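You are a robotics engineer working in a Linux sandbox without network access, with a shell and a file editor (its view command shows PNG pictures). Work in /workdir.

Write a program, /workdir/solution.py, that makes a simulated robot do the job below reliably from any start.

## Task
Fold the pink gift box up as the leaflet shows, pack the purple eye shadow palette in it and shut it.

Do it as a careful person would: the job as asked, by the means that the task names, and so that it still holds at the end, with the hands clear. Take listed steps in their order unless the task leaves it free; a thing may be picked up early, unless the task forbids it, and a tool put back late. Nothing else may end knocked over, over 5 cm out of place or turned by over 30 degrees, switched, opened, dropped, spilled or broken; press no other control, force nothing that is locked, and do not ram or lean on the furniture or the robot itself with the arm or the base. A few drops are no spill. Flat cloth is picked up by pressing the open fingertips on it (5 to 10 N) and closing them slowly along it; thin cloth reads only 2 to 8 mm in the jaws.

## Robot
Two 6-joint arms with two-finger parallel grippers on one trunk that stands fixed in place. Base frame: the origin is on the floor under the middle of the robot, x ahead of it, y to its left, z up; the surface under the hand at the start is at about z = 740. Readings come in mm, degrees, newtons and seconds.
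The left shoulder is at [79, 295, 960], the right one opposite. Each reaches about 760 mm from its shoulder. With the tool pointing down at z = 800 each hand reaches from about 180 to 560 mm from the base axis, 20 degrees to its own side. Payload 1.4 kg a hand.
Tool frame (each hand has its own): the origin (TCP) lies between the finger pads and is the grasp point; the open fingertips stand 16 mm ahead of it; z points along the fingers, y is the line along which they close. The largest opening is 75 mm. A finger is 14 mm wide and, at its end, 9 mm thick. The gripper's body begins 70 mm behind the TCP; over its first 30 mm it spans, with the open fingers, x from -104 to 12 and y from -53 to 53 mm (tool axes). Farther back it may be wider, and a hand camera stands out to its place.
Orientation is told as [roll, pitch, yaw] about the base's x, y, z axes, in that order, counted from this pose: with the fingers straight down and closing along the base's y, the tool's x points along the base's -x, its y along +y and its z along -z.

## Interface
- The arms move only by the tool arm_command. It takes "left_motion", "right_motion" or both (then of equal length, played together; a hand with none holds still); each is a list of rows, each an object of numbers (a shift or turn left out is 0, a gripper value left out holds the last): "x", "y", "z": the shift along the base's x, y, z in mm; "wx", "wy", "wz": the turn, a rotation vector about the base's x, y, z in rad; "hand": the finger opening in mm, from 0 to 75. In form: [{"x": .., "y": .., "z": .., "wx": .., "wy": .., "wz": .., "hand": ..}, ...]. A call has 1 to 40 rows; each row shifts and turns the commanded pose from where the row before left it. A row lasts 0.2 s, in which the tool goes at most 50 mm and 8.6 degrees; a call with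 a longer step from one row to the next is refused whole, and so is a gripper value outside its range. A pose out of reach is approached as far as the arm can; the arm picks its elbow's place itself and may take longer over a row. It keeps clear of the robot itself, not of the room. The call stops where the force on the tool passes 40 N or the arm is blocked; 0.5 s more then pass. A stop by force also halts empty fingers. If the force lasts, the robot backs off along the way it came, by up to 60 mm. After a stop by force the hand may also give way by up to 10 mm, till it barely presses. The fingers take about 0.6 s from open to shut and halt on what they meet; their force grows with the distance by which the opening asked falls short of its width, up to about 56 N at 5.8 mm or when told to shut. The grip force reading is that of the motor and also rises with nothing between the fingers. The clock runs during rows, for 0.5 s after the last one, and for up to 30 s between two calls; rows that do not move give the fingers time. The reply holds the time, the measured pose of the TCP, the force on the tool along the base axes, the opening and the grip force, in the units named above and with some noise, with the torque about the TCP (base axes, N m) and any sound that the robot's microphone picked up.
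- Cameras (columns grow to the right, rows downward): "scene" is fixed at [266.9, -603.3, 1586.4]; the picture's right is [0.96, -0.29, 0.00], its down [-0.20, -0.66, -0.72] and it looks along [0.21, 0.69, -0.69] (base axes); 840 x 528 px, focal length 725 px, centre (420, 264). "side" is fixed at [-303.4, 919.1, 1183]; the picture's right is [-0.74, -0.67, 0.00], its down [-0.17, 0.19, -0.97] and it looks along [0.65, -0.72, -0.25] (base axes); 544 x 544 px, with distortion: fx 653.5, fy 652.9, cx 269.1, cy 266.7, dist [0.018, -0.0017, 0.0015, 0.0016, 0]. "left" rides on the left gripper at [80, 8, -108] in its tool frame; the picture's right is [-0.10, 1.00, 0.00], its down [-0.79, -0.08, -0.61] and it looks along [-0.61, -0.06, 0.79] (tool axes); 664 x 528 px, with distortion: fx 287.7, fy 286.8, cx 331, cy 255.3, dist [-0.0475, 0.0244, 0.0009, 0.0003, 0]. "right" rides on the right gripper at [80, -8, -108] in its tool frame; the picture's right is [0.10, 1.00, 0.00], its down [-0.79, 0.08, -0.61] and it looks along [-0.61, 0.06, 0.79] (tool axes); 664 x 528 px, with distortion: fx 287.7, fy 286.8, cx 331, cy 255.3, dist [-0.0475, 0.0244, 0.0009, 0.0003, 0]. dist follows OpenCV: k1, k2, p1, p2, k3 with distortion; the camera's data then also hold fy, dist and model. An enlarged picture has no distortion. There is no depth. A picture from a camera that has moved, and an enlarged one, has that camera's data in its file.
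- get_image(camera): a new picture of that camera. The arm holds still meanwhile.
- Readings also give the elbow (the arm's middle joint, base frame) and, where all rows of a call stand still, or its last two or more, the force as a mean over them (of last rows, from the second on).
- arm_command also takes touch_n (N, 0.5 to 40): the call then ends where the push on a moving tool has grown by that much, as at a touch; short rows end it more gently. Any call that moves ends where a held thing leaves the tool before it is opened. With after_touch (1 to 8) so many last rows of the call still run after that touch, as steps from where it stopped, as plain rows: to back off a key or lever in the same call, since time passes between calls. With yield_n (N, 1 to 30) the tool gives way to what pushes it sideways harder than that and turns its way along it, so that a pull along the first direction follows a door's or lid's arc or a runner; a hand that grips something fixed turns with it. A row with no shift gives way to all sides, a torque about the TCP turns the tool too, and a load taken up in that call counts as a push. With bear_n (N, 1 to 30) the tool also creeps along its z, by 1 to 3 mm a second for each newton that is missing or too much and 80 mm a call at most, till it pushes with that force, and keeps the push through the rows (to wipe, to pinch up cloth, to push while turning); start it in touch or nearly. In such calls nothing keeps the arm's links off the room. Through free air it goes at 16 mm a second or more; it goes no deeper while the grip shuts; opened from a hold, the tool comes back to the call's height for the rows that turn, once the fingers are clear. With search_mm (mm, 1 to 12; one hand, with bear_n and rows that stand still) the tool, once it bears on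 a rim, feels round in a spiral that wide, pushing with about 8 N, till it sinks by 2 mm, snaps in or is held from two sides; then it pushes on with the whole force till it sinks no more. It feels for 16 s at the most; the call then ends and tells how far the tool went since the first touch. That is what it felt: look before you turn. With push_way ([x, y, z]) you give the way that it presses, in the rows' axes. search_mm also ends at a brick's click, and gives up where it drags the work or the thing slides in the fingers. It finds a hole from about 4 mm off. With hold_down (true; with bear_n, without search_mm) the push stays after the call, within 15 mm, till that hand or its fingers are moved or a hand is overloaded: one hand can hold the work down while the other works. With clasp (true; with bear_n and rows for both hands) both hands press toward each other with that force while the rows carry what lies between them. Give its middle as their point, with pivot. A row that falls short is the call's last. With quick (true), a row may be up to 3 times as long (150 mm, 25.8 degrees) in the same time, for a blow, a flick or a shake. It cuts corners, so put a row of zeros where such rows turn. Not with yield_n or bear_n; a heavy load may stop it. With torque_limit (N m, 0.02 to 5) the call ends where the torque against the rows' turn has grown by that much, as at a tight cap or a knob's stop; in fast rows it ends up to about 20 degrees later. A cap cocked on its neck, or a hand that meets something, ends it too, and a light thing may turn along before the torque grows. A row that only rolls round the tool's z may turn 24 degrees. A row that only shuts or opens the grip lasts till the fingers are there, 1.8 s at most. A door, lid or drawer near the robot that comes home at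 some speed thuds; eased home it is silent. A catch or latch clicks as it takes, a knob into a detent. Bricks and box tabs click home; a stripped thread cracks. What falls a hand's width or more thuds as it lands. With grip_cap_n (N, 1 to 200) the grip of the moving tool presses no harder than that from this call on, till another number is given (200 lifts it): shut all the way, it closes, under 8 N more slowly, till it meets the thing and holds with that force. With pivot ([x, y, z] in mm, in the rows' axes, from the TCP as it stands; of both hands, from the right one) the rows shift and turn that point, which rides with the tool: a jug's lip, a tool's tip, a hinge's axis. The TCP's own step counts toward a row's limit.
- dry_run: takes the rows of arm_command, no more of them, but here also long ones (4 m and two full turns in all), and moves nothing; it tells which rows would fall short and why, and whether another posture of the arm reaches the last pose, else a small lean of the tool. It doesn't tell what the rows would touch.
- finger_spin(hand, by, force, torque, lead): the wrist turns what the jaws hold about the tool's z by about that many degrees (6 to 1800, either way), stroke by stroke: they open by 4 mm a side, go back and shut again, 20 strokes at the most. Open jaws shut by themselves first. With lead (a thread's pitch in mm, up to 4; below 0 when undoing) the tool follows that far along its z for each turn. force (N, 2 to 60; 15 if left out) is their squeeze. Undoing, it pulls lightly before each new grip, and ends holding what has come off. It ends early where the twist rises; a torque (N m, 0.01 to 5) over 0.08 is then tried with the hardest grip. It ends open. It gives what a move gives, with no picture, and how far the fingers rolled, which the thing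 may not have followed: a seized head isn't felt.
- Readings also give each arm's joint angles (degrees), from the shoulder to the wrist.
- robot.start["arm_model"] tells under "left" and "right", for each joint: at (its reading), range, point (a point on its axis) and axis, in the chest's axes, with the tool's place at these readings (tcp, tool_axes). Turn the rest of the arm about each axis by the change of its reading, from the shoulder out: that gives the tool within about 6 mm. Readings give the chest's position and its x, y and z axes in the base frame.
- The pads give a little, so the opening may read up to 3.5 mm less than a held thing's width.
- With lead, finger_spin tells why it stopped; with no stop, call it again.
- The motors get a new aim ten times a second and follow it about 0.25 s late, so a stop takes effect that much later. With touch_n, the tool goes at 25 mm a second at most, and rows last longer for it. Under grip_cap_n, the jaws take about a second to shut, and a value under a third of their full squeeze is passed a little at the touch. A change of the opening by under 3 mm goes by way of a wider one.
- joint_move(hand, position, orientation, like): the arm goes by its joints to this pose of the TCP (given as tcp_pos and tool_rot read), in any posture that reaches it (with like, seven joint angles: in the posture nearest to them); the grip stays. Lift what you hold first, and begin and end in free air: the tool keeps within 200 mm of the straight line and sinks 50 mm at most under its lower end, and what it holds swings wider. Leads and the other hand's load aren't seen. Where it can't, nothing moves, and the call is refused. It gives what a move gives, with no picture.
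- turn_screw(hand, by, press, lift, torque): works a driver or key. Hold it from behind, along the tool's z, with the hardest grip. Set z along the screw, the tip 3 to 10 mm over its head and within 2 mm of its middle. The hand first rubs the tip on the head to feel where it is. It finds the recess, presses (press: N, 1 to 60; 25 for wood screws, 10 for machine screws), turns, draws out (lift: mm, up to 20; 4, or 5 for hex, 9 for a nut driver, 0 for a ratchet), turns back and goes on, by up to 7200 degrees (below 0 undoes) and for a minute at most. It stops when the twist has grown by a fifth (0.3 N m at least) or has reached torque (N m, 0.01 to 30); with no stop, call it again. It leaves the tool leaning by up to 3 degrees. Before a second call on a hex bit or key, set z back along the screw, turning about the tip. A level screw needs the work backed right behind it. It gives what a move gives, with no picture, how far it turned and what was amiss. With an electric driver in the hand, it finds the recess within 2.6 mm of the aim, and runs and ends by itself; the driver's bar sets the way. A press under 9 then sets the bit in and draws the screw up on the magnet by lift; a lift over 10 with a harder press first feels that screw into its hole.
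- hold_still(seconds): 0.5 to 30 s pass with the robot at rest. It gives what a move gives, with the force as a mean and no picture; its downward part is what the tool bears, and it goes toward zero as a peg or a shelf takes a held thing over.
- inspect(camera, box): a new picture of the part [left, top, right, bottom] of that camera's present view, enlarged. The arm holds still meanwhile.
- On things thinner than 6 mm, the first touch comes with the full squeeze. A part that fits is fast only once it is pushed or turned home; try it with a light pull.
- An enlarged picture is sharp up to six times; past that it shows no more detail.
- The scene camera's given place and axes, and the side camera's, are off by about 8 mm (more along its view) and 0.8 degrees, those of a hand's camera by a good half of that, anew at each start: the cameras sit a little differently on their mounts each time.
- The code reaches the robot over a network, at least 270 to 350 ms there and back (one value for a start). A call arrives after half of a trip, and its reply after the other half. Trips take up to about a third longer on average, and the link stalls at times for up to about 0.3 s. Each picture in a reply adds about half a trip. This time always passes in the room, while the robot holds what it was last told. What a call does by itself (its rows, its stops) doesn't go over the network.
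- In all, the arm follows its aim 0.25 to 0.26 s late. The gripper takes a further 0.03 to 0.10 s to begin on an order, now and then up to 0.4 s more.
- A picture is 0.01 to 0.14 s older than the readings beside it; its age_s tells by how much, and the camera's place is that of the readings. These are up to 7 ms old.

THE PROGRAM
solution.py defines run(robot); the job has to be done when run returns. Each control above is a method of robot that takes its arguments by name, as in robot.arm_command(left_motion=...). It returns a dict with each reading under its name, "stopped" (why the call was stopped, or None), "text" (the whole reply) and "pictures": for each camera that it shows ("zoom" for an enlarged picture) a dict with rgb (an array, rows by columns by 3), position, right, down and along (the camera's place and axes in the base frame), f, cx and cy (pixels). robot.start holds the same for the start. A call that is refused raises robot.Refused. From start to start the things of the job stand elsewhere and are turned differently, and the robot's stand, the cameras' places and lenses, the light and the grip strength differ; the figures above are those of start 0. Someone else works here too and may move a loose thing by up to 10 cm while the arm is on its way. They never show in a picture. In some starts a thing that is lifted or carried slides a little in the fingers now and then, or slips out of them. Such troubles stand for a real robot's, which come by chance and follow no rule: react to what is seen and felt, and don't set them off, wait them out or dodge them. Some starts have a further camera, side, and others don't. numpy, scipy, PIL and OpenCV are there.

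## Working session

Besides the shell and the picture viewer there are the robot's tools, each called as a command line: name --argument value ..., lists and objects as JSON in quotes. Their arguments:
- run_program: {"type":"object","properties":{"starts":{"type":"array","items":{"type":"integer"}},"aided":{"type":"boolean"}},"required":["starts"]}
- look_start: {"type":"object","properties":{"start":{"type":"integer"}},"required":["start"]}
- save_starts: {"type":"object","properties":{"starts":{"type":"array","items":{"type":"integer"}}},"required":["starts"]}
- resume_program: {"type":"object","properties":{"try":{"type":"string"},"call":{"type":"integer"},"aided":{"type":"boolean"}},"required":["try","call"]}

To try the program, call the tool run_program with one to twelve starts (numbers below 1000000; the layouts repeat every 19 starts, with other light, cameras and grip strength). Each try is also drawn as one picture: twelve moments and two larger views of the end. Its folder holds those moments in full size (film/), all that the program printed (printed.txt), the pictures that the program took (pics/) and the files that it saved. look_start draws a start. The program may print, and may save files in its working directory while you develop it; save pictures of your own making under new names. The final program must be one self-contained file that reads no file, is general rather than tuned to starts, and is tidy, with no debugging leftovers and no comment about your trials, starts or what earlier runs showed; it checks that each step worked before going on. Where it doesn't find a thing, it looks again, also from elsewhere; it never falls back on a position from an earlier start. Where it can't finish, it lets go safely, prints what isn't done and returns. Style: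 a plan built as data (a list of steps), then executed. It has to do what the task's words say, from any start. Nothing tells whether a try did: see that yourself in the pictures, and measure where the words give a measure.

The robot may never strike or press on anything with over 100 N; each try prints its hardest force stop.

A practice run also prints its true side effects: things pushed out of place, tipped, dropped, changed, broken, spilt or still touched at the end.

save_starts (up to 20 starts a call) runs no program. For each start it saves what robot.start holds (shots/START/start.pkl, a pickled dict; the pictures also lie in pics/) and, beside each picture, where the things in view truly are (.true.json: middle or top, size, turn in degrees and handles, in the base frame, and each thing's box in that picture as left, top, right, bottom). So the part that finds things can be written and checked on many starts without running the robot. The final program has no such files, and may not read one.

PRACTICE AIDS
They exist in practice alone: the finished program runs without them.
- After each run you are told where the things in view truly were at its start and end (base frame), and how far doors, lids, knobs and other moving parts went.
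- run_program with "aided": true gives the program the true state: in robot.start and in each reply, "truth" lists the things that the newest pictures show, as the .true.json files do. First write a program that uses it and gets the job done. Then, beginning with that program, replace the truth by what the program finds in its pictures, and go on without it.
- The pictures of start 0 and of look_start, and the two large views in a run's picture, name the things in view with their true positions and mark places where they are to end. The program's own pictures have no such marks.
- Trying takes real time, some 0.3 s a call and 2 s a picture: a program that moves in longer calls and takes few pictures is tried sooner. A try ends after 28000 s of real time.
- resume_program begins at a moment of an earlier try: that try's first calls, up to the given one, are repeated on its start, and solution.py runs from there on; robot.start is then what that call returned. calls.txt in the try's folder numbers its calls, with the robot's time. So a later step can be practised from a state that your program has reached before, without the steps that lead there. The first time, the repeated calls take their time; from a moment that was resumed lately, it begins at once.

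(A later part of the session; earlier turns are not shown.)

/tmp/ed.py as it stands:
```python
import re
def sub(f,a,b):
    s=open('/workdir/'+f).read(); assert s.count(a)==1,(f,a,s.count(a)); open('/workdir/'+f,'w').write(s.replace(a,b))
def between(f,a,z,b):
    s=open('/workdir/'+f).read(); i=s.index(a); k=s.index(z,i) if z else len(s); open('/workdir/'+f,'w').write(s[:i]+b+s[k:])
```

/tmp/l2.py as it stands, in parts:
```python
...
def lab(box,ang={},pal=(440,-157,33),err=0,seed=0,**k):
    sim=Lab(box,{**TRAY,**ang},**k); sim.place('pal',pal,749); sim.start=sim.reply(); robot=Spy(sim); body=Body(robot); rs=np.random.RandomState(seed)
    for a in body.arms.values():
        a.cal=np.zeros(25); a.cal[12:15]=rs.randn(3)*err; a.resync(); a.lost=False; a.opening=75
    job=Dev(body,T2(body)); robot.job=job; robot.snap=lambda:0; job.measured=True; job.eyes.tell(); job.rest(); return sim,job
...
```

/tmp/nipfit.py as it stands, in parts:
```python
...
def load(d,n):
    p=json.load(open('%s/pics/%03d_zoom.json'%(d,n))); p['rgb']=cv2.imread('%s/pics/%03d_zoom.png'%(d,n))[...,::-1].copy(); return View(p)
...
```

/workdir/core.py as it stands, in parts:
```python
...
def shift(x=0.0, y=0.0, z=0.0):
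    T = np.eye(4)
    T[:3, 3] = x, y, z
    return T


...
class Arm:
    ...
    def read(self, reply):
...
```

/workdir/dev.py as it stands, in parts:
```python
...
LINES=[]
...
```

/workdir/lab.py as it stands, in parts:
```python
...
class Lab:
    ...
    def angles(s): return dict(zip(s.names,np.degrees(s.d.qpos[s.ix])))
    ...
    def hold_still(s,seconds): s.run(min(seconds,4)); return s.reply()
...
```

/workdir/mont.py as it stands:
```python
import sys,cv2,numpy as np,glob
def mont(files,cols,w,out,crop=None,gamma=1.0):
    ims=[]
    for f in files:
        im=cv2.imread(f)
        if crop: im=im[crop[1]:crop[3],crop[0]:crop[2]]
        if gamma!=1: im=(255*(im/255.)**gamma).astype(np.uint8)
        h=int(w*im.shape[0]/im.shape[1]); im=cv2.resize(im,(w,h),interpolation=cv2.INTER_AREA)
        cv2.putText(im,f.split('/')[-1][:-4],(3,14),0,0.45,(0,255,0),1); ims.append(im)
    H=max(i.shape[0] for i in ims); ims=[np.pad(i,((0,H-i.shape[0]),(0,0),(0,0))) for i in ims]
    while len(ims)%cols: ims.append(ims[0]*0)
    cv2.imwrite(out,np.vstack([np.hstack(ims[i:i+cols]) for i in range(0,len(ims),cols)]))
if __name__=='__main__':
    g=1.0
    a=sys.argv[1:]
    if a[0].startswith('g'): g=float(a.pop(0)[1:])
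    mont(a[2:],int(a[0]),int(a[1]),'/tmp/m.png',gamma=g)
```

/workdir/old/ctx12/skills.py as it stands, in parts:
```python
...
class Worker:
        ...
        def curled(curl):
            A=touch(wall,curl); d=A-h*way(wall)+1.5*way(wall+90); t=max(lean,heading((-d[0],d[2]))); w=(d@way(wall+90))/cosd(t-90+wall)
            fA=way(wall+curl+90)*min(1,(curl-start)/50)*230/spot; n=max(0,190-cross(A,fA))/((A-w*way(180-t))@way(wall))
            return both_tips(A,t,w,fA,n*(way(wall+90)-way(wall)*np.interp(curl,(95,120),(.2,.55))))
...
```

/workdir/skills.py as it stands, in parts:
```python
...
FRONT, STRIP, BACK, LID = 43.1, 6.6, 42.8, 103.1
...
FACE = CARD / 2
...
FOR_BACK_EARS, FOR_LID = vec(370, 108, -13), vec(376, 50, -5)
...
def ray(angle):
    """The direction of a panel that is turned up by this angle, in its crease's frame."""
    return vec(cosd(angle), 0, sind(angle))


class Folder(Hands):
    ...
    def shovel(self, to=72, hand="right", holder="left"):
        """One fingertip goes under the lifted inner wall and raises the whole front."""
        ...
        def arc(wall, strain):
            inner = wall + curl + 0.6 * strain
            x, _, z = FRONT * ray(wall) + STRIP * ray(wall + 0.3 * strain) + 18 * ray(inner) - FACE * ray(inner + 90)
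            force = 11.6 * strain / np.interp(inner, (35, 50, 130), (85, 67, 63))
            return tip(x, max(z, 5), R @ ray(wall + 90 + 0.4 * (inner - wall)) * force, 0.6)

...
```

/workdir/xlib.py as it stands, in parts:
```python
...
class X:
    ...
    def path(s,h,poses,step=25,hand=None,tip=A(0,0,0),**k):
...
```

```bash
cd /workdir && for s in 234 236 239; do echo == $s; awk '/step raise the front/{p=1} /step stand the back/{p=0} p' runs/062_start$s/say.txt | cut -c1-170; done; grep -h "centre" runs/062_*/say.txt | cut -c1-150
```

```text
== 234
257 step raise the front wall
   261 up [-30.   4. 111.] tilt -55 F [-2.  0.  0.] w 54.3 g 0 inner=20.8 fL=88.6 fR=88.5 top=9.6 front=86.1
   FIT 268 t=747 q 0.99 [379. 120. -16.] err [0.3 1.9 0.2] front 50/48, inner 13/15
268 move [376.  50.  -5.]
   FIT 279 t=775 q 0.98 [376.  50.  -5.] err [ 0.5  1.6 -0.4] 
279 step crease the top of the front wall
   285 pinch [26. -7. 34.] tilt -25 F [-0. -0. -1.] w 2.2 g 56 inner=1.1 top=11.4 front=52.8
   286 bent 118 [47. -8. 14.] tilt 29 F [  3.  -1. -21.] w 2.0 g 56 inner=3.4 top=100.7 front=22.1
   FIT 292 t=809 q 0.99 [376.  52.  -5.] err [0.7 0.7 0.3] front 36/35, inner 14/8
292 step roll the front wall over the ears and click it home
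   296 curl [-9.  0. 42.] tilt -51 F [-5.  0. -0.] w 40.2 g 1 inner=13.0 fL=99.1 fR=102.0 sL=78.6 sR=76.8 top=57.2 front=86.7
   297 curl [-15.   1.  41.] tilt -17 F [ -0.  -0. -12.] w 33.4 g 1 inner=26.4 fL=105.9 fR=109.6 sL=85.5 sR=85.6 top=66.7 front=91.2
   300 curl [-2. -1.  2.] tilt 2 F [-0. -1. -8.] w 30.8 g 6 inner=52.2 fL=89.8 fR=89.8 sL=90.1 sR=90.0 top=97.2 front=90.3
   301 clinch [-5. -1.  3.] tilt 1 F [0. 0. 0.] w 19.1 g 6 inner=90.6 top=75.7 front=88.7
   302 clinch [-5. -1.  4.] tilt 0 F [0. 0. 0.] w 13.2 g 0 inner=100.5 top=78.3 front=89.5
   NOTE 303 ['heard: click, click']
   303 clinch [-3. -0.  5.] tilt 0 F [0. 0. 0.] w 9.3 g 5 inner=99.9 top=80.3 front=89.6
   304 clinch [-3. -0.  5.] tilt 0 F [0. 0. 0.] w 8.6 g 33 inner=100.1 top=80.4 front=89.6
   305 clinch [-3.  0.  6.] tilt 0 F [ 0.  0. -0.] w 8.7 g 27 inner=98.4 top=82.1 front=89.5
   306 clinch [-3.  0.  7.] tilt 0 F [-0.  0. -0.] w 8.6 g 36 inner=98.2 top=82.4 front=89.5
   307 clinch [-4.  1.  9.] tilt -0 F [-0.  0. -1.] w 9.0 g 26 inner=97.4 top=83.1 front=89.5
   308 clinch [-6.  2.  9.] tilt -0 F [-0. -0. -1.] w 13.0 g 0 inner=96.1 top=82.8 front=89.3
   FIT 314 t=867 q 0.99 [376.  54.  -5.] err [0.7 1.9 0.6] front 88/89, inner 89/96, fearR 82/90
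315 step roll the front wall over the ears and click it home
   320 press [-6.  1. 44.] tilt -0 F [  0.  -0. -24.] w 0.1 g 43 inner=88.8 top=90.3 front=89.5
   FIT 325 t=894 q 0.99 [376.  54.  -5.] err [0.7 1.7 0.6] front 89/89, inner 90/89
== 236
283 step raise the front wall
   290 up [-27.   3. 107.] tilt -55 F [-3.  0. -1.] w 54.1 g 0 inner=13.8 fL=89.0 fR=89.0 top=10.2 front=87.9
   FIT 297 t=823 q 0.99 [369. 109. -14.] err [0.4 1.8 0.4] front 51/49, inner 10/10
297 move [376.  50.  -5.]
   FIT 308 t=852 q 0.98 [375.  49.  -5.] err [-0.1  1.3  0.8] 
308 step crease the top of the front wall
   314 pinch [28. -6. 32.] tilt -26 F [-1. -0. -2.] w 2.7 g 51 inner=1.1 top=15.5 front=48.3
   315 bent 118 [47. -9. 13.] tilt 29 F [  3.  -0. -20.] w 2.0 g 51 inner=3.2 top=100.3 front=22.3
   FIT 321 t=886 q 0.99 [370.  52.  -5.] err [-0.3  1.7  0.3] front 37/35, inner 10/7
321 step roll the front wall over the ears and click it home
   326 curl [-9. -1. 42.] tilt -52 F [-6.  0. -1.] w 40.2 g 2 inner=10.2 fL=99.7 fR=101.8 sL=78.6 sR=77.3 top=60.8 front=86.0
   327 curl [-14.   1.  40.] tilt -16 F [ -0.  -0. -13.] w 33.3 g 2 inner=18.6 fL=104.4 fR=111.1 sL=87.4 sR=87.8 top=75.4 front=91.2
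   330 curl [-12.   0.  36.] tilt -1 F [ -1.  -0. -19.] w 29.4 g 0 inner=27.0 fL=92.2 fR=101.4 sL=88.7 sR=91.9 top=86.0 front=89.9
   NOTE 331 ['stopped in row 6 (right hand): the force on the tool passed its limit at 40 N (the readings are from after the stop); the commande']
   331 harder [-7. -4.  4.] tilt 1 F [0. 0. 0.] w 30.2 g 3 inner=52.4 fL=89.9 fR=90.3 sL=90.2 sR=90.3 top=97.1 front=90.3
   332 clinch [-7. -1.  5.] tilt 0 F [-0.  0.  1.] w 21.7 g 8 inner=75.2 top=87.3 front=88.6
   333 clinch [-5.  2.  5.] tilt -0 F [ 0. -0.  1.] w 13.7 g 3 inner=102.3 top=71.5 front=89.3
   334 clinch [-3.  2.  5.] tilt 0 F [0. 0. 0.] w 9.0 g 8 inner=108.7 top=71.5 front=89.9
   335 clinch [-2.  0.  5.] tilt 0 F [-0. -0.  1.] w 8.6 g 24 inner=108.6 top=71.5 front=89.9
   336 clinch [-2. -0.  6.] tilt 0 F [-0. -0.  0.] w 9.2 g 8 inner=101.7 top=78.7 front=89.6
   337 clinch [-2. -0.  6.] tilt 0 F [-0. -0.  0.] w 8.4 g 32 inner=101.8 top=78.7 front=89.6
   338 clinch [-3. -0.  7.] tilt 0 F [-0. -0. -0.] w 11.6 g 4 inner=99.4 top=79.3 front=89.4
   NOTE 339 ['heard: click, click']
   339 clinch [-4. -0.  7.] tilt -0 F [-0. -0. -0.] w 13.0 g 0 inner=98.7 top=80.2 front=89.4
   FIT 345 t=948 q 0.99 [370.  52.  -4.] err [-0.   1.4  0.5] front 88/89, top 88/80, inner 89/99, fearR 83/90, fearL 83/90
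346 step roll the front wall over the ears and click it home
   351 press [-7.  1. 45.] tilt -0 F [  1.  -0. -24.] w 0.0 g 39 inner=89.2 top=89.9 front=89.7
   FIT 356 t=976 q 0.99 [370.  52.  -4.] err [0.5 1.4 0.6] front 89/89, inner 89/89
== 239
254 step raise the front wall
   258 up [-28.   4. 107.] tilt -55 F [-3. -0. -1.] w 54.2 g 0 inner=20.6 fL=88.3 fR=88.1 top=8.6 front=85.1
   FIT 265 t=755 q 0.99 [370. 105. -13.] err [-0.3 -0.3 -0.3] front 50/48, inner 12/15
265 move [376.  50.  -5.]
   FIT 277 t=784 q 0.98 [375.  50.  -5.] err [-1.3  1.9  0.1] 
277 step crease the top of the front wall
   283 pinch [29. -8. 31.] tilt -25 F [-0. -0. -0.] w 2.2 g 55 inner=7.2 top=10.6 front=48.0
   284 bent 118 [53. -9. 16.] tilt 31 F [  3.  -1. -22.] w 2.1 g 54 inner=11.8 top=90.2 front=25.3
   FIT 290 t=819 q 0.99 [373.  49.  -5.] err [-0.2  1.2 -0.4] front 39/38, inner 9/11
290 step roll the front wall over the ears and click it home
   296 curl [-10.   0.  44.] tilt -52 F [-5.  0. -1.] w 40.5 g 2 inner=15.9 fL=94.4 fR=98.5 sL=78.3 sR=75.4 top=52.7 front=85.0
   297 curl [-16.   2.  37.] tilt -16 F [  1.  -1. -11.] w 33.6 g 1 inner=29.6 fL=98.5 fR=106.2 sL=86.5 sR=87.9 top=70.7 front=90.9
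   300 curl [-5. -1.  1.] tilt 1 F [ 0. -1. -7.] w 30.5 g 6 inner=52.3 fL=89.5 fR=89.5 sL=90.0 sR=90.0 top=96.9 front=89.3
   301 clinch [-8.  0.  4.] tilt -0 F [0. 0. 0.] w 20.6 g 3 inner=79.7 top=84.3 front=88.4
   302 clinch [-7. -1.  3.] tilt 0 F [0. 0. 0.] w 12.6 g 0 inner=102.0 top=76.8 front=89.5
   303 clinch [-4. -1.  4.] tilt -0 F [0. 0. 0.] w 9.2 g 5 inner=101.1 top=79.1 front=89.6
   304 clinch [-2. -1.  5.] tilt 0 F [0. 0. 1.] w 8.6 g 32 inner=101.3 top=79.1 front=89.6
   NOTE 305 ['heard: click, click']
   305 clinch [-3. -2.  7.] tilt 0 F [0. 0. 1.] w 9.2 g 28 inner=99.9 top=80.6 front=89.7
   306 clinch [-3. -0.  9.] tilt 0 F [-0.  0. -0.] w 8.8 g 36 inner=99.8 top=80.7 front=89.5
   307 clinch [-3.  0.  9.] tilt 0 F [-0.  0. -1.] w 9.4 g 6 inner=99.3 top=81.0 front=89.5
   308 clinch [-6.  1.  9.] tilt -0 F [-0. -0. -1.] w 13.3 g 0 inner=98.0 top=80.9 front=89.4
   FIT 314 t=879 q 0.99 [371.  50.  -4.] err [-0.1  1.  -0.4] front 88/89, inner 91/98, fearR 82/90
315 step roll the front wall over the ears and click it home
   320 press [-7.  3. 45.] tilt -0 F [ -0.  -1. -24.] w 0.0 g 41 inner=89.1 top=90.0 front=89.6
   FIT 325 t=907 q 0.99 [371.  49.  -4.] err [ 0.3  0.6 -0.4] front 89/89, inner 91/89
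   TRUE centre box [381.  47.  -3.] pal [379.  47. 176.] 752.0 back=43.8 lid=0.2 wingL=90.6 wingR=90.0
454 centre True [381.  49. 176.] [np.float64(-48.0), np.float64(48.0), np.float64(-27.0), np.float64(28.0)]
   TRUE centre box [386.  49.  -2.] pal [383.  50.  -2.] 752.0 back=41.4 lid=-0.2 wingL=90.1 wingR=90.4
435 centre True [386.  52.  -3.] [np.float64(-50.0), np.float64(47.0), np.float64(-28.0), np.float64(27.0)]
   TRUE centre box [387.  49.  -1.] pal [382.  50. 178.] 752.0 back=42.7 lid=-0.2 wingL=90.4 wingR=90.1
466 centre True [385.  51.  -2.] [np.float64(-52.0), np.float64(45.0), np.float64(-28.0), np.float64(27.0)]
   TRUE centre box [378.  51.  -5.] pal [375.  52.  -4.] 752.0 back=43.8 lid=0.1 wingL=90.3 wingR=89.8
468 centre True [379.  54.  -4.] [np.float64(-48.0), np.float64(49.0), np.float64(-27.0), np.float64(28.0)]
   TRUE centre box [375.  45.  -6.] pal [374.  47.  -6.] 752.0 back=42.6 lid=0.2 wingL=89.9 wingR=89.9
477 centre True [376.  49.  -5.] [np.float64(-48.0), np.float64(48.0), np.float64(-25.0), np.float64(29.0)]
   TRUE centre box [375.  44.  -6.] pal [373.  44. 174.] 752.0 back=43.2 lid=0.1 wingL=90.1 wingR=90.3
473 centre True [377.  46. 175.] [np.float64(-48.0), np.float64(49.0), np.float64(-29.0), np.float64(27.0)]
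   TRUE centre box [377.  43.  -5.] pal [371.  45. 175.] 752.0 back=45.1 lid=0.2 wingL=90.7 wingR=90.2
440 centre True [375.  45. 174.] [np.float64(-51.0), np.float64(45.0), np.float64(-29.0), np.float64(26.0)]
   TRUE centre box [375.  48.  -5.] pal [373.  50.  -5.] 752.0 back=43.5 lid=0.2 wingL=90.5 wingR=90.2
421 centre True [377.  51.  -5.] [np.float64(-48.0), np.float64(49.0), np.float64(-26.0), np.float64(29.0)]
   TRUE centre box [378.  44.  -6.] pal [377.  46. 174.] 752.0 back=43.4 lid=0.2 wingL=90.0 wingR=90.7
469 centre True [380.  46. 174.] [np.float64(-46.0), np.float64(50.0), np.float64(-26.0), np.float64(29.0)]
   TRUE centre box [376.  49.  -6.] pal [369.  52. 175.] 752.0 back=45.6 lid=0.4 wingL=90.1 wingR=90.0
483 centre True [372.  55.  -4.] [np.float64(-52.0), np.float64(44.0), np.float64(-25.0), np.float64(29.0)]
   TRUE centre box [377.  47.  -5.] pal [375.  49.  -6.] 752.0 back=43.2 lid=0.2 wingL=90.9 wingR=90.5
464 centre True [379.  49. 174.] [np.float64(-48.0), np.float64(50.0), np.float64(-29.0), np.float64(28.0)]
```

```bash
cd /workdir && export OMP_NUM_THREADS=1 && awk '/step lift the inner/{p=1} /step raise the front/{p=0} p' runs/062_start232/say.txt | cut -c1-150; python - <<'E'
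import pickle,numpy as np
for s,a,b in((232,251,278),(234,257,269),(236,283,298)):
    L=pickle.load(open('runs/062_start%d/log.pkl'%s,'rb')); print(s)
    for k in range(a,b):
        n,r,t=L[k]
        if n in('arm_command','hold_still'): print(k,n[:4],r['clock'],r['right_tcp_pos'],r['right_tool_rot'],{m:t.get(m) for m in('front','top','inner')},r['stopped'])
E
for f in runs/0[56]*/say.txt; do awk -v f=$f '/step raise the front/{p=1} p&&/ up /{u=$0} p&&/FIT/{print f, u, $0; p=0}' $f; done | sed 's/runs\///; s/\/say.txt//; s/tilt.*inner=/inner=/; s/fL.*top=/top=/; s/FIT.*err \[[^]]*\]/ => /' | cut -c1-140 | awk '{print}' | tail -75
```

```text
230 step lift the inner wall
   234 shut [14.  1.  0.] tilt -2 F [  0.   1. -21.] w 65.3 g 10 inner=0.1 top=0.6 front=-0.0
   235 roll [ 8.  1. 18.] tilt 26 F [ -4.   1. -15.] w 53.1 g 0 inner=20.4 top=3.9 front=-0.0
   FIT 240 t=669 q 0.98 [372. 115. -17.] err [0.4 0.4 0. ] inner 8/8
240 step lift the inner wall
   244 shut [13.  0. -0.] tilt -2 F [  0.   1. -21.] w 65.1 g 11 inner=9.6 top=0.9 front=-0.1
   245 roll [ 8.  2. 16.] tilt 24 F [ -3.   1. -16.] w 55.6 g 8 inner=41.5 top=12.3 front=-0.1
   FIT 250 t=699 q 0.98 [378. 121. -19.] err [ 0.5  1.1 -0.2] inner 12/16
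232
251 arm_ 705.7 [336.9, -266.1, 1026.6] [-0.2, -22.6, 78.0] {'front': -0.0, 'top': 0.9, 'inner': 15.8} None
252 arm_ 710.8 [332.8, -31.2, 785.7] [50.7, 0.4, -19.2] {'front': -0.0, 'top': 0.9, 'inner': 15.8} None
253 arm_ 711.8 [331.8, -30.1, 785.1] [49.9, 1.0, -18.7] {'front': -0.0, 'top': 0.9, 'inner': 15.8} None
254 arm_ 712.8 [333.0, -31.3, 786.3] [50.8, 0.2, -19.1] {'front': -0.0, 'top': 0.9, 'inner': 15.8} None
255 arm_ 713.9 [331.5, -30.1, 785.2] [50.1, 0.8, -18.7] {'front': -0.0, 'top': 0.9, 'inner': 15.8} None
256 arm_ 716.7 [332.4, -30.6, 778.8] [49.9, 1.1, -19.2] {'front': 0.0, 'top': 0.9, 'inner': 15.8} None
257 arm_ 723.9 [378.9, 81.7, 867.2] [57.1, -2.5, -18.4] {'front': 85.1, 'top': 7.1, 'inner': 25.1} None
258 hold 729.8 [379.1, 81.7, 867.4] [57.1, -2.6, -18.4] {'front': 85.2, 'top': 7.1, 'inner': 25.1} None
259 arm_ 732.5 [361.3, 27.9, 835.3] [55.8, -1.1, -18.3] {'front': 18.3, 'top': 14.3, 'inner': 65.7} None
260 arm_ 735.1 [337.8, -24.1, 821.3] [50.7, 0.1, -19.0] {'front': 21.4, 'top': 2.7, 'inner': 32.6} None
261 arm_ 740.0 [336.0, -265.1, 1026.2] [0.2, -22.4, 77.6] {'front': 21.4, 'top': 2.7, 'inner': 32.6} None
262 arm_ 744.1 [336.1, -265.2, 1026.3] [0.1, -22.4, 77.7] {'front': None, 'top': None, 'inner': None} None
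265 arm_ 754.6 [336.2, -265.2, 1026.6] [0.1, -22.4, 77.7] {'front': 21.4, 'top': 2.7, 'inner': 32.6} None
266 arm_ 759.7 [334.4, -32.6, 786.9] [50.4, 0.6, -19.2] {'front': 21.4, 'top': 2.7, 'inner': 32.6} None
267 arm_ 760.7 [332.9, -30.7, 786.7] [50.8, 0.4, -18.8] {'front': 21.4, 'top': 2.7, 'inner': 32.6} None
268 arm_ 763.5 [331.2, -32.1, 778.7] [49.9, 1.1, -19.2] {'front': 21.3, 'top': 1.9, 'inner': 31.4} None
269 arm_ 770.6 [381.6, 84.4, 860.5] [56.6, -2.2, -19.0] {'front': 78.4, 'top': 6.7, 'inner': 46.1} None
270 hold 776.4 [381.6, 84.5, 860.7] [56.6, -2.2, -19.0] {'front': 78.5, 'top': 6.7, 'inner': 46.1} None
271 arm_ 779.1 [352.1, 26.3, 818.4] [50.8, 0.5, -19.0] {'front': 40.9, 'top': 2.9, 'inner': 33.7} None
272 arm_ 781.7 [338.9, -18.1, 825.6] [50.5, 0.5, -18.7] {'front': 40.9, 'top': 2.9, 'inner': 33.7} None
273 arm_ 786.6 [336.8, -266.4, 1026.6] [0.0, -22.6, 77.6] {'front': 40.9, 'top': 2.9, 'inner': 33.7} None
274 arm_ 790.6 [336.8, -266.3, 1026.6] [0.0, -22.6, 77.6] {'front': None, 'top': None, 'inner': None} None
277 arm_ 799.0 [332.3, -362.3, 1026.4] [0.2, -21.9, 57.6] {'front': None, 'top': None, 'inner': None} None
234
258 arm_ 712.7 [328.7, -263.9, 1022.5] [2.5, -22.6, 74.4] {'front': -0.0, 'top': 3.2, 'inner': 12.7} None
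259 arm_ 717.8 [339.9, -30.7, 785.5] [49.8, 2.7, -17.7] {'front': -0.0, 'top': 3.2, 'inner': 12.7} None
260 arm_ 720.6 [339.1, -31.3, 776.9] [49.2, 3.2, -18.2] {'front': 0.0, 'top': 3.2, 'inner': 12.7} None
261 arm_ 727.8 [378.4, 81.0, 863.1] [55.7, -0.4, -16.7] {'front': 86.1, 'top': 9.6, 'inner': 20.8} None
262 hold 733.6 [378.5, 81.1, 863.3] [55.8, -0.4, -16.7] {'front': 86.3, 'top': 9.6, 'inner': 20.8} None
263 arm_ 736.2 [354.5, 20.1, 812.8] [50.0, 2.7, -17.7] {'front': 48.1, 'top': 5.5, 'inner': 15.1} None
264 arm_ 738.9 [342.3, -24.2, 819.9] [49.9, 2.6, -17.9] {'front': 48.1, 'top': 5.5, 'inner': 15.1} None
265 arm_ 743.7 [329.8, -263.4, 1023.6] [1.6, -22.7, 74.9] {'front': 48.1, 'top': 5.5, 'inner': 15.1} None
266 arm_ 747.8 [329.8, -263.4, 1023.5] [1.6, -22.7, 74.9] {'front': None, 'top': None, 'inner': None} None
236
284 arm_ 784.7 [327.2, -270.1, 1023.5] [2.5, -21.5, 75.2] {'front': -0.0, 'top': 4.4, 'inner': 7.6} None
285 arm_ 789.9 [338.6, -52.6, 781.3] [49.0, 2.9, -16.1] {'front': -0.0, 'top': 4.4, 'inner': 7.6} None
286 arm_ 791.0 [340.0, -52.2, 781.0] [49.4, 2.5, -16.2] {'front': -0.0, 'top': 4.4, 'inner': 7.6} None
287 arm_ 792.1 [336.2, -51.5, 779.7] [48.8, 3.3, -16.0] {'front': -0.0, 'top': 4.4, 'inner': 7.6} None
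288 arm_ 793.2 [339.5, -51.9, 781.2] [49.2, 2.5, -16.3] {'front': -0.0, 'top': 4.4, 'inner': 7.6} None
289 arm_ 796.0 [339.3, -51.8, 774.7] [48.8, 3.6, -16.5] {'front': -0.0, 'top': 4.4, 'inner': 7.6} None
290 arm_ 803.2 [373.9, 58.8, 856.6] [54.5, 0.0, -14.8] {'front': 87.9, 'top': 10.2, 'inner': 13.8} None
291 hold 809.0 [373.9, 58.9, 856.7] [54.5, 0.0, -14.8] {'front': 88.1, 'top': 10.2, 'inner': 13.8} None
292 arm_ 811.7 [353.4, -1.9, 807.9] [49.5, 2.6, -16.0] {'front': 49.3, 'top': 6.3, 'inner': 10.1} None
293 arm_ 814.5 [340.4, -46.6, 815.2] [49.2, 2.5, -16.2] {'front': 49.2, 'top': 6.3, 'inner': 10.1} None
294 arm_ 819.5 [326.5, -270.7, 1021.5] [2.9, -21.4, 74.8] {'front': 49.2, 'top': 6.3, 'inner': 10.1} None
295 arm_ 823.7 [326.5, -270.7, 1021.6] [2.8, -21.4, 74.8] {'front': None, 'top': None, 'inner': 10.1} None
050_start58    286 up [-25.   3. 104.] inner=20.8 top=7.1 front=84.8     =>  front 54/47, inner 5/15
050_start60    278 up [-27.   4. 106.] inner=25.4 top=5.3 front=85.4     =>  front 48/48, top 10/1, inner 10/19
050_start62      =>  front -1/0, inner 19/19
050_start62    283 up [-31.   4. 110.] inner=28.5 top=5.7 front=84.9     =>  front 50/47, inner 15/20
050_start64    255 up [-28.   4. 109.] inner=13.3 top=10.5 front=87.6     =>  front 52/49, inner 11/9
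050_start65    303 up [-33.   2.  96.] inner=49.3 top=8.0 front=83.7     =>  front 44/47, top 34/4, inner 9/35
050_start67    294 up [-29.   3. 107.] inner=25.4 top=5.0 front=86.9     =>  front 49/49, inner 15/19
050_start68    233 up [-28.   5. 114.] inner=15.6 top=7.7 front=87.4     =>  front 55/49, inner 4/11
050_start70    263 up [-29.   6. 114.] inner=12.7 top=9.6 front=88.0     =>  front 56/49, inner 3/9
050_start71    290 up [-27.   3. 105.] inner=21.0 top=8.0 front=85.9     =>  front 49/48, inner 11/16
050_start72    272 up [-29.   3. 107.] inner=21.7 top=6.7 front=87.9     =>  front 52/49, inner 12/16
050_start74    292 up [-28.   4. 110.] inner=23.6 top=5.6 front=85.3     =>  front 51/48, inner 11/17
050_start75    250 up [-29.   4. 108.] inner=21.9 top=8.3 front=85.7     =>  front 49/48, inner 9/16
054_start103    321 up [-33.   3. 105.] inner=25.6 top=6.2 front=87.4     =>  front 45/49, top 9/3, inner 24/19
054_start108    255 up [-30.   3. 113.] inner=19.4 top=7.1 front=87.4     =>  front 51/49, inner 11/14
054_start114      =>  front -0/0, inner 15/16
054_start114    314 up [-32.   5. 111.] inner=24.1 top=8.3 front=85.3     =>  front 49/48, inner 11/18
054_start116    277 up [-28.   4. 109.] inner=19.9 top=7.3 front=87.2     =>  front 51/49, inner 11/15
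054_start117    237 up [-25.   6. 108.] inner=17.3 top=6.8 front=87.4     =>  front 50/49, inner 10/13
054_start118    251 up [-29.   4. 111.] inner=12.5 top=11.2 front=88.7     =>  front 52/50, inner 10/9
054_start119    264 up [-28.   4. 107.] inner=13.6 top=9.9 front=89.6     =>  front 51/50, inner 10/10
054_start120    291 up [-26.   0. 105.] inner=29.3 top=5.6 front=82.0     =>  front 47/46, inner 14/21
055_start121    295 up [-29.   1. 102.] inner=24.6 top=5.1 front=88.0     =>  front 45/49, inner 25/18
055_start123    284 up [-31.   6. 111.] inner=26.1 top=7.0 front=84.6     =>  front 49/47, inner 14/19
055_start124    283 up [-31.   3. 107.] inner=25.5 top=5.1 front=86.9     =>  front 49/49, inner 15/19
055_start125      =>  front -1/0, inner 15/16
055_start125    274 up [-31.   7. 111.] inner=24.6 top=5.3 front=86.1     =>  front 49/48, top 9/1, inner 10/18
055_start126    263 up [-27.   3. 106.] inner=19.9 top=10.2 front=84.2     =>  front 50/47, inner 12/14
055_start128    291 up [-27.   4. 109.] inner=17.4 top=6.6 front=87.6     =>  front 50/49, inner 10/13
055_start129    291 up [-27.   3. 107.] inner=24.9 top=5.3 front=85.9     =>  front 49/48, inner 12/19
055_start131    281 up [-29.   4. 111.] inner=14.0 top=9.7 front=88.8     =>  front 51/50, inner 12/10
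057_start152    275 up [-30.   4. 112.] inner=15.7 top=8.7 front=89.0     =>  front 51/50, inner 10/12
057_start154    291 up [-28.   4. 107.] inner=24.6 top=6.5 front=85.1     =>  front 50/48, inner 13/18
057_start155    284 up [-26.   1. 105.] inner=24.2 top=6.7 front=85.0     =>  front 50/47, inner 9/18
057_start156    245 up [-31.   3. 110.] inner=22.6 top=6.9 front=87.0     =>  front 51/49, inner 12/17
057_start161      =>  front -1/0, inner 14/15
057_start161    315 up [-27.   2. 106.] inner=22.7 top=6.3 front=86.7     =>  front 50/48, top 8/2, inner 10/17
057_start165    282 up [-31.   1. 102.] inner=21.1 top=7.9 front=89.3     =>  front 45/50, inner 24/16
057_start168    286 up [-29.   3. 106.] inner=26.2 top=5.1 front=85.6     =>  front 44/48, inner 23/20
057_start170    293 up [-26.   4. 108.] inner=15.9 top=7.7 front=88.1     =>  front 50/49, inner 10/12
058_start171    306 up [-29.   4. 107.] inner=24.6 top=5.2 front=86.0     =>  front 49/48, inner 13/18
058_start172    311 up [-29.   5. 108.] inner=25.0 top=7.2 front=83.6     =>  front 48/47, inner 15/18
058_start173    289 up [-30.   6. 114.] inner=16.6 top=8.0 front=88.0     =>  front 52/49, inner 10/12
058_start174    279 up [-28.   4. 105.] inner=24.5 top=6.3 front=85.3     =>  front 50/48, inner 13/19
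058_start175    256 up [-28.   5. 106.] inner=17.6 top=9.6 front=87.0     =>  front 50/49, inner 12/13
058_start176    288 up [-28.   4. 106.] inner=23.0 top=7.6 front=86.3     =>  front 44/48, inner 22/17
058_start178    293 up [-28.   3. 107.] inner=22.1 top=7.7 front=84.8     =>  front 50/47, inner 11/17
058_start179    301 up [-28.   5. 112.] inner=18.7 top=5.3 front=88.3     =>  front 51/49, inner 10/14
058_start180    288 up [-27.   5. 107.] inner=24.2 top=6.8 front=84.6     =>  front 49/47, inner 13/18
058_start181    302 up [-28.   5. 109.] inner=26.9 top=7.1 front=82.4     =>  front 47/46, inner 17/19
058_start182    253 up [-28.   5. 107.] inner=21.3 top=9.8 front=84.9     =>  front 44/48, inner 24/16
060_start211    287 up [-28.   4. 107.] inner=21.8 top=7.9 front=85.7     =>  front 50/48, inner 12/16
060_start213    265 up [-27.   4. 106.] inner=26.5 top=5.2 front=84.6     =>  front 49/47, inner 14/20
060_start214    317 up [-28.   5. 106.] inner=22.8 top=7.5 front=85.3     =>  front 49/48, inner 14/17
062_start232    257 up [-31.   5. 112.] inner=25.1 top=7.1 front=85.1     =>  front 17/21, top 39/3, inner -1/33
062_start232    269 up [-35.   7. 105.] inner=46.1 top=6.7 front=78.4     =>  front 40/41, top 30/3, inner 5/34
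062_start233      =>  front 0/0, inner 19/17
062_start233    278 up [-31.   5. 110.] inner=25.1 top=6.5 front=86.5     =>  front 50/48, top 10/3, inner 10/19
062_start234    261 up [-30.   4. 111.] inner=20.8 top=9.6 front=86.1     =>  front 50/48, inner 13/15
062_start235    291 up [-27.   4. 105.] inner=18.3 top=9.5 front=86.5     =>  front 51/48, inner 11/14
062_start236    290 up [-27.   3. 107.] inner=13.8 top=10.2 front=87.9     =>  front 51/49, inner 10/10
062_start237    302 up [-29.   5. 111.] inner=19.6 top=11.2 front=84.0     =>  front 49/47, inner 13/14
062_start238    296 up [-28.   3. 109.] inner=19.2 top=11.3 front=84.1     =>  front 48/47, inner 16/14
062_start239    258 up [-28.   4. 107.] inner=20.6 top=8.6 front=85.1     =>  front 50/48, inner 12/15
062_start240    253 up [-28.   4. 108.] inner=25.4 top=7.4 front=83.3     =>  front 48/46, inner 13/18
062_start241    288 up [-27.   5. 105.] inner=21.0 top=7.5 front=85.6     =>  front 50/48, inner 11/16
062_start242    299 up [-30.   3. 110.] inner=24.1 top=6.5 front=85.9     =>  front 45/48, inner 24/18
062_start250    281 up [-29.   3. 107.] inner=25.7 top=6.5 front=83.9     =>  front 49/47, inner 12/19
```

```bash
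cd /workdir && export OMP_NUM_THREADS=1 && cat > /tmp/e3.py <<'E'
exec(open('/tmp/ed.py').read())
sub('skills.py','''            inner = wall + curl + 0.6 * strain
            x, _, z = FRONT * ray(wall) + STRIP * ray(wall + 0.3 * strain) + 18 * ray(inner) - FACE * ray(inner + 90)
''','''            inner, spot = wall + curl + 0.6 * strain, np.interp(wall, (30, to), (18, self.SPOT))
            x, _, z = FRONT * ray(wall) + STRIP * ray(wall + 0.3 * strain) + spot * ray(inner) - FACE * ray(inner + 90)
''')
E
python /tmp/e3.py; cat > /tmp/l4.py <<'E'
import sys; sys.path.insert(0,'/tmp')
from l2 import *
import dev
dev.ECHO=False
spot=float(sys.argv[1])
for inner,seen,dz in ((16,12,0),(16,12,5),(9,12,0),(19,19,-3)):
    ang=dict(sideL=80,sideR=80,fearL=77,fearR=77,bearL=88,bearR=88,front=0,top=2,inner=inner)
    sim,job=lab(FOR_BACK_EARS,ang); job.SPOT=spot
    job.eyes.angles.update(curled(seen+1)); job.arms['right'].cal[14]-=dz*0; n=len(dev.LINES)
    if dz:
        g=job.hinge; job.hinge=lambda name:shift(z=dz*0.5)@g(name)
    try: job.shovel()
    except Trouble as e: print(e)
    r=job.body.robot; r.hold_still(seconds=1); print(spot,inner,seen,dz,dev.LINES[n:],'=>',r.ang('front','top','inner'),flush=True)
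E
(timeout 200 python /tmp/l4.py 18 > /tmp/a18.txt 2>&1 & timeout 200 python /tmp/l4.py 7 > /tmp/a7.txt 2>&1; wait); cat /tmp/a18.txt /tmp/a7.txt
```

```text
18.0 16 12 0 ['   8 up [-18.  -0.  96.] tilt -52 F [-4.  0.  0.] w 54.1 g 1 inner=21.4 fL=86.0 fR=86.0 top=6.0 front=81.9'] => front=47.2 top=2.0 inner=16.0
18.0 16 12 5 ['   8 up [-18.  -0.  97.] tilt -53 F [-4.  0.  0.] w 54.1 g 1 inner=21.8 fL=85.9 fR=85.9 top=6.2 front=81.2'] => front=46.9 top=2.0 inner=16.0
18.0 9 12 0 ['   8 up [-16.  -1.  94.] tilt -52 F [-4.  0.  1.] w 54.1 g 1 inner=13.0 fL=87.0 fR=87.0 top=5.8 front=84.1'] => front=48.6 top=2.0 inner=9.0
18.0 19 19 -3 ['   8 up [-19.  -0.  95.] tilt -52 F [-4.  0.  0.] w 54.1 g 1 inner=25.0 fL=86.3 fR=86.3 top=5.8 front=82.6'] => front=47.6 top=2.0 inner=19.0
7.0 16 12 0 ['   8 up [-16.  -2.  90.] tilt -53 F [-4.  1. -1.] w 54.1 g 1 inner=20.8 fL=86.4 fR=86.4 top=5.7 front=82.7'] => front=47.7 top=2.0 inner=16.0
7.0 16 12 5 ['   8 up [-16.  -2.  90.] tilt -53 F [-4.  1. -0.] w 54.1 g 1 inner=21.0 fL=86.1 fR=86.1 top=5.8 front=82.0'] => front=47.2 top=2.0 inner=16.0
7.0 9 12 0 ['   8 up [-15.  -2.  89.] tilt -53 F [-5.  1. -0.] w 54.1 g 1 inner=12.4 fL=87.2 fR=87.2 top=5.5 front=84.6'] => front=48.8 top=2.0 inner=9.0
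7.0 19 19 -3 ['   8 up [-17.  -1.  91.] tilt -53 F [-4.  1. -1.] w 54.1 g 1 inner=24.6 fL=86.4 fR=86.4 top=5.7 front=82.9'] => front=47.8 top=2.0 inner=19.0
```

```bash
cd /workdir && ls runs/061_start219/pics | grep zoom.png | tr '\n' ' ' | cut -c1-1200; awk '/step raise the front/{p=1} p' runs/062_start233/say.txt | head -8 | cut -c1-220; grep -h -B1 -A4 "FETCH" runs/062_start23[2-5]/say.txt | cut -c1-150 | head -40
```

```text
080_zoom.png 081_zoom.png 105_zoom.png 106_zoom.png 107_zoom.png 108_zoom.png 109_zoom.png 110_zoom.png 131_zoom.png 132_zoom.png 145_zoom.png 146_zoom.png 158_zoom.png 159_zoom.png 170_zoom.png 171_zoom.png 183_zoom.png 184_zoom.png 194_zoom.png 195_zoom.png 206_zoom.png 207_zoom.png 217_zoom.png 218_zoom.png 229_zoom.png 230_zoom.png 242_zoom.png 243_zoom.png 257_zoom.png 258_zoom.png 272_zoom.png 273_zoom.png 284_zoom.png 285_zoom.png 296_zoom.png 297_zoom.png 307_zoom.png 308_zoom.png 319_zoom.png 320_zoom.png 330_zoom.png 331_zoom.png 345_zoom.png 346_zoom.png 356_zoom.png 357_zoom.png 368_zoom.png 369_zoom.png 392_zoom.png 393_zoom.png 415_zoom.png 416_zoom.png 428_zoom.png 429_zoom.png 445_zoom.png 446_zoom.png 469_zoom.png 470_zoom.png 484_zoom.png 485_zoom.png 498_zoom.png 499_zoom.png 510_zoom.png 511_zoom.png 524_zoom.png 525_zoom.png 548_zoom.png 549_zoom.png 563_zoom.png 564_zoom.png 577_zoom.png 578_zoom.png 588_zoom.png 589_zoom.png 602_zoom.png 603_zoom.png 615_zoom.png 616_zoom.png 628_zoom.png 629_zoom.png 641_zoom.png 642_zoom.png 665_zoom.png 666_zoom.png 679_zoom.png 680_zoom.png 705_zoom.png 706_zoom.png 731_zoom.png 732_zoom.png 743_zoom.png 744_zoom.png 766_
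259 step raise the front wall
   NOTE 263 ['stopped in row 6 (right hand): the force on the tool passed its limit at 40 N (the readings are from after the stop); the commande']
263 TROUBLE a move was stopped
   FIT 271 t=742 q 0.99 [377. 117. -19.] err [ 1.6  1.  -0.8] front 0/0, inner 19/17
271 step raise the front wall
   278 up [-31.   5. 110.] tilt -56 F [-2. -0. -1.] w 54.0 g 1 inner=25.1 fL=88.7 fR=88.7 top=6.5 front=86.5
   FIT 285 t=788 q 0.99 [376. 117. -19.] err [ 0.3  1.1 -0.7] front 50/48, top 10/3, inner 10/19
285 move [376.  50.  -5.]
```

```bash
cd /workdir && export OMP_NUM_THREADS=1 && cat > /tmp/e4.py <<'E'
exec(open('/tmp/ed.py').read())
sub('skills.py','(18, self.SPOT)','(18, 6)')
E
python /tmp/e4.py; grep -c "STRAY" runs/062_*/say.txt | tr '\n' ' '; grep -c "FETCH" runs/062_*/say.txt | tr '\n' ' '; echo; for s in 233 237 238; do grep -h -B2 -A7 "STRAY" runs/062_start$s/say.txt | cut -c1-130; echo; done; grep -h "TROUBLE\|NOTE.*stopped" runs/062_*/say.txt | cut -c1-110 | sed 's/^ *NOTE [0-9]* //; s/^[0-9]* //; s/row [0-9]*/row/' | sort | uniq -c; python mont.py 4 480 runs/061_start219/pics/{296,307,319,330,345,356,368,392}_zoom.png
```

```text
runs/062_start232/say.txt:0 runs/062_start233/say.txt:0 runs/062_start234/say.txt:0 runs/062_start235/say.txt:0 runs/062_start236/say.txt:0 runs/062_start237/say.txt:0 runs/062_start238/say.txt:0 runs/062_start239/say.txt:0 runs/062_start240/say.txt:0 runs/062_start241/say.txt:0 runs/062_start242/say.txt:0 runs/062_start250/say.txt:0 runs/062_start232/say.txt:0 runs/062_start233/say.txt:0 runs/062_start234/say.txt:0 runs/062_start235/say.txt:0 runs/062_start236/say.txt:0 runs/062_start237/say.txt:0 runs/062_start238/say.txt:0 runs/062_start239/say.txt:0 runs/062_start240/say.txt:0 runs/062_start241/say.txt:0 runs/062_start242/say.txt:0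 runs/062_start250/say.txt:0 



      4 TROUBLE a move was stopped
      3 ['stopped in row (left hand): the arm was blocked (hand on something outside); the commanded po
      4 ['stopped in row (left hand): the force on the tool passed its limit at 40 N (the readings are f
      2 ['stopped in row (right hand): the force on the tool passed its limit at 40 N (the readings are 
```

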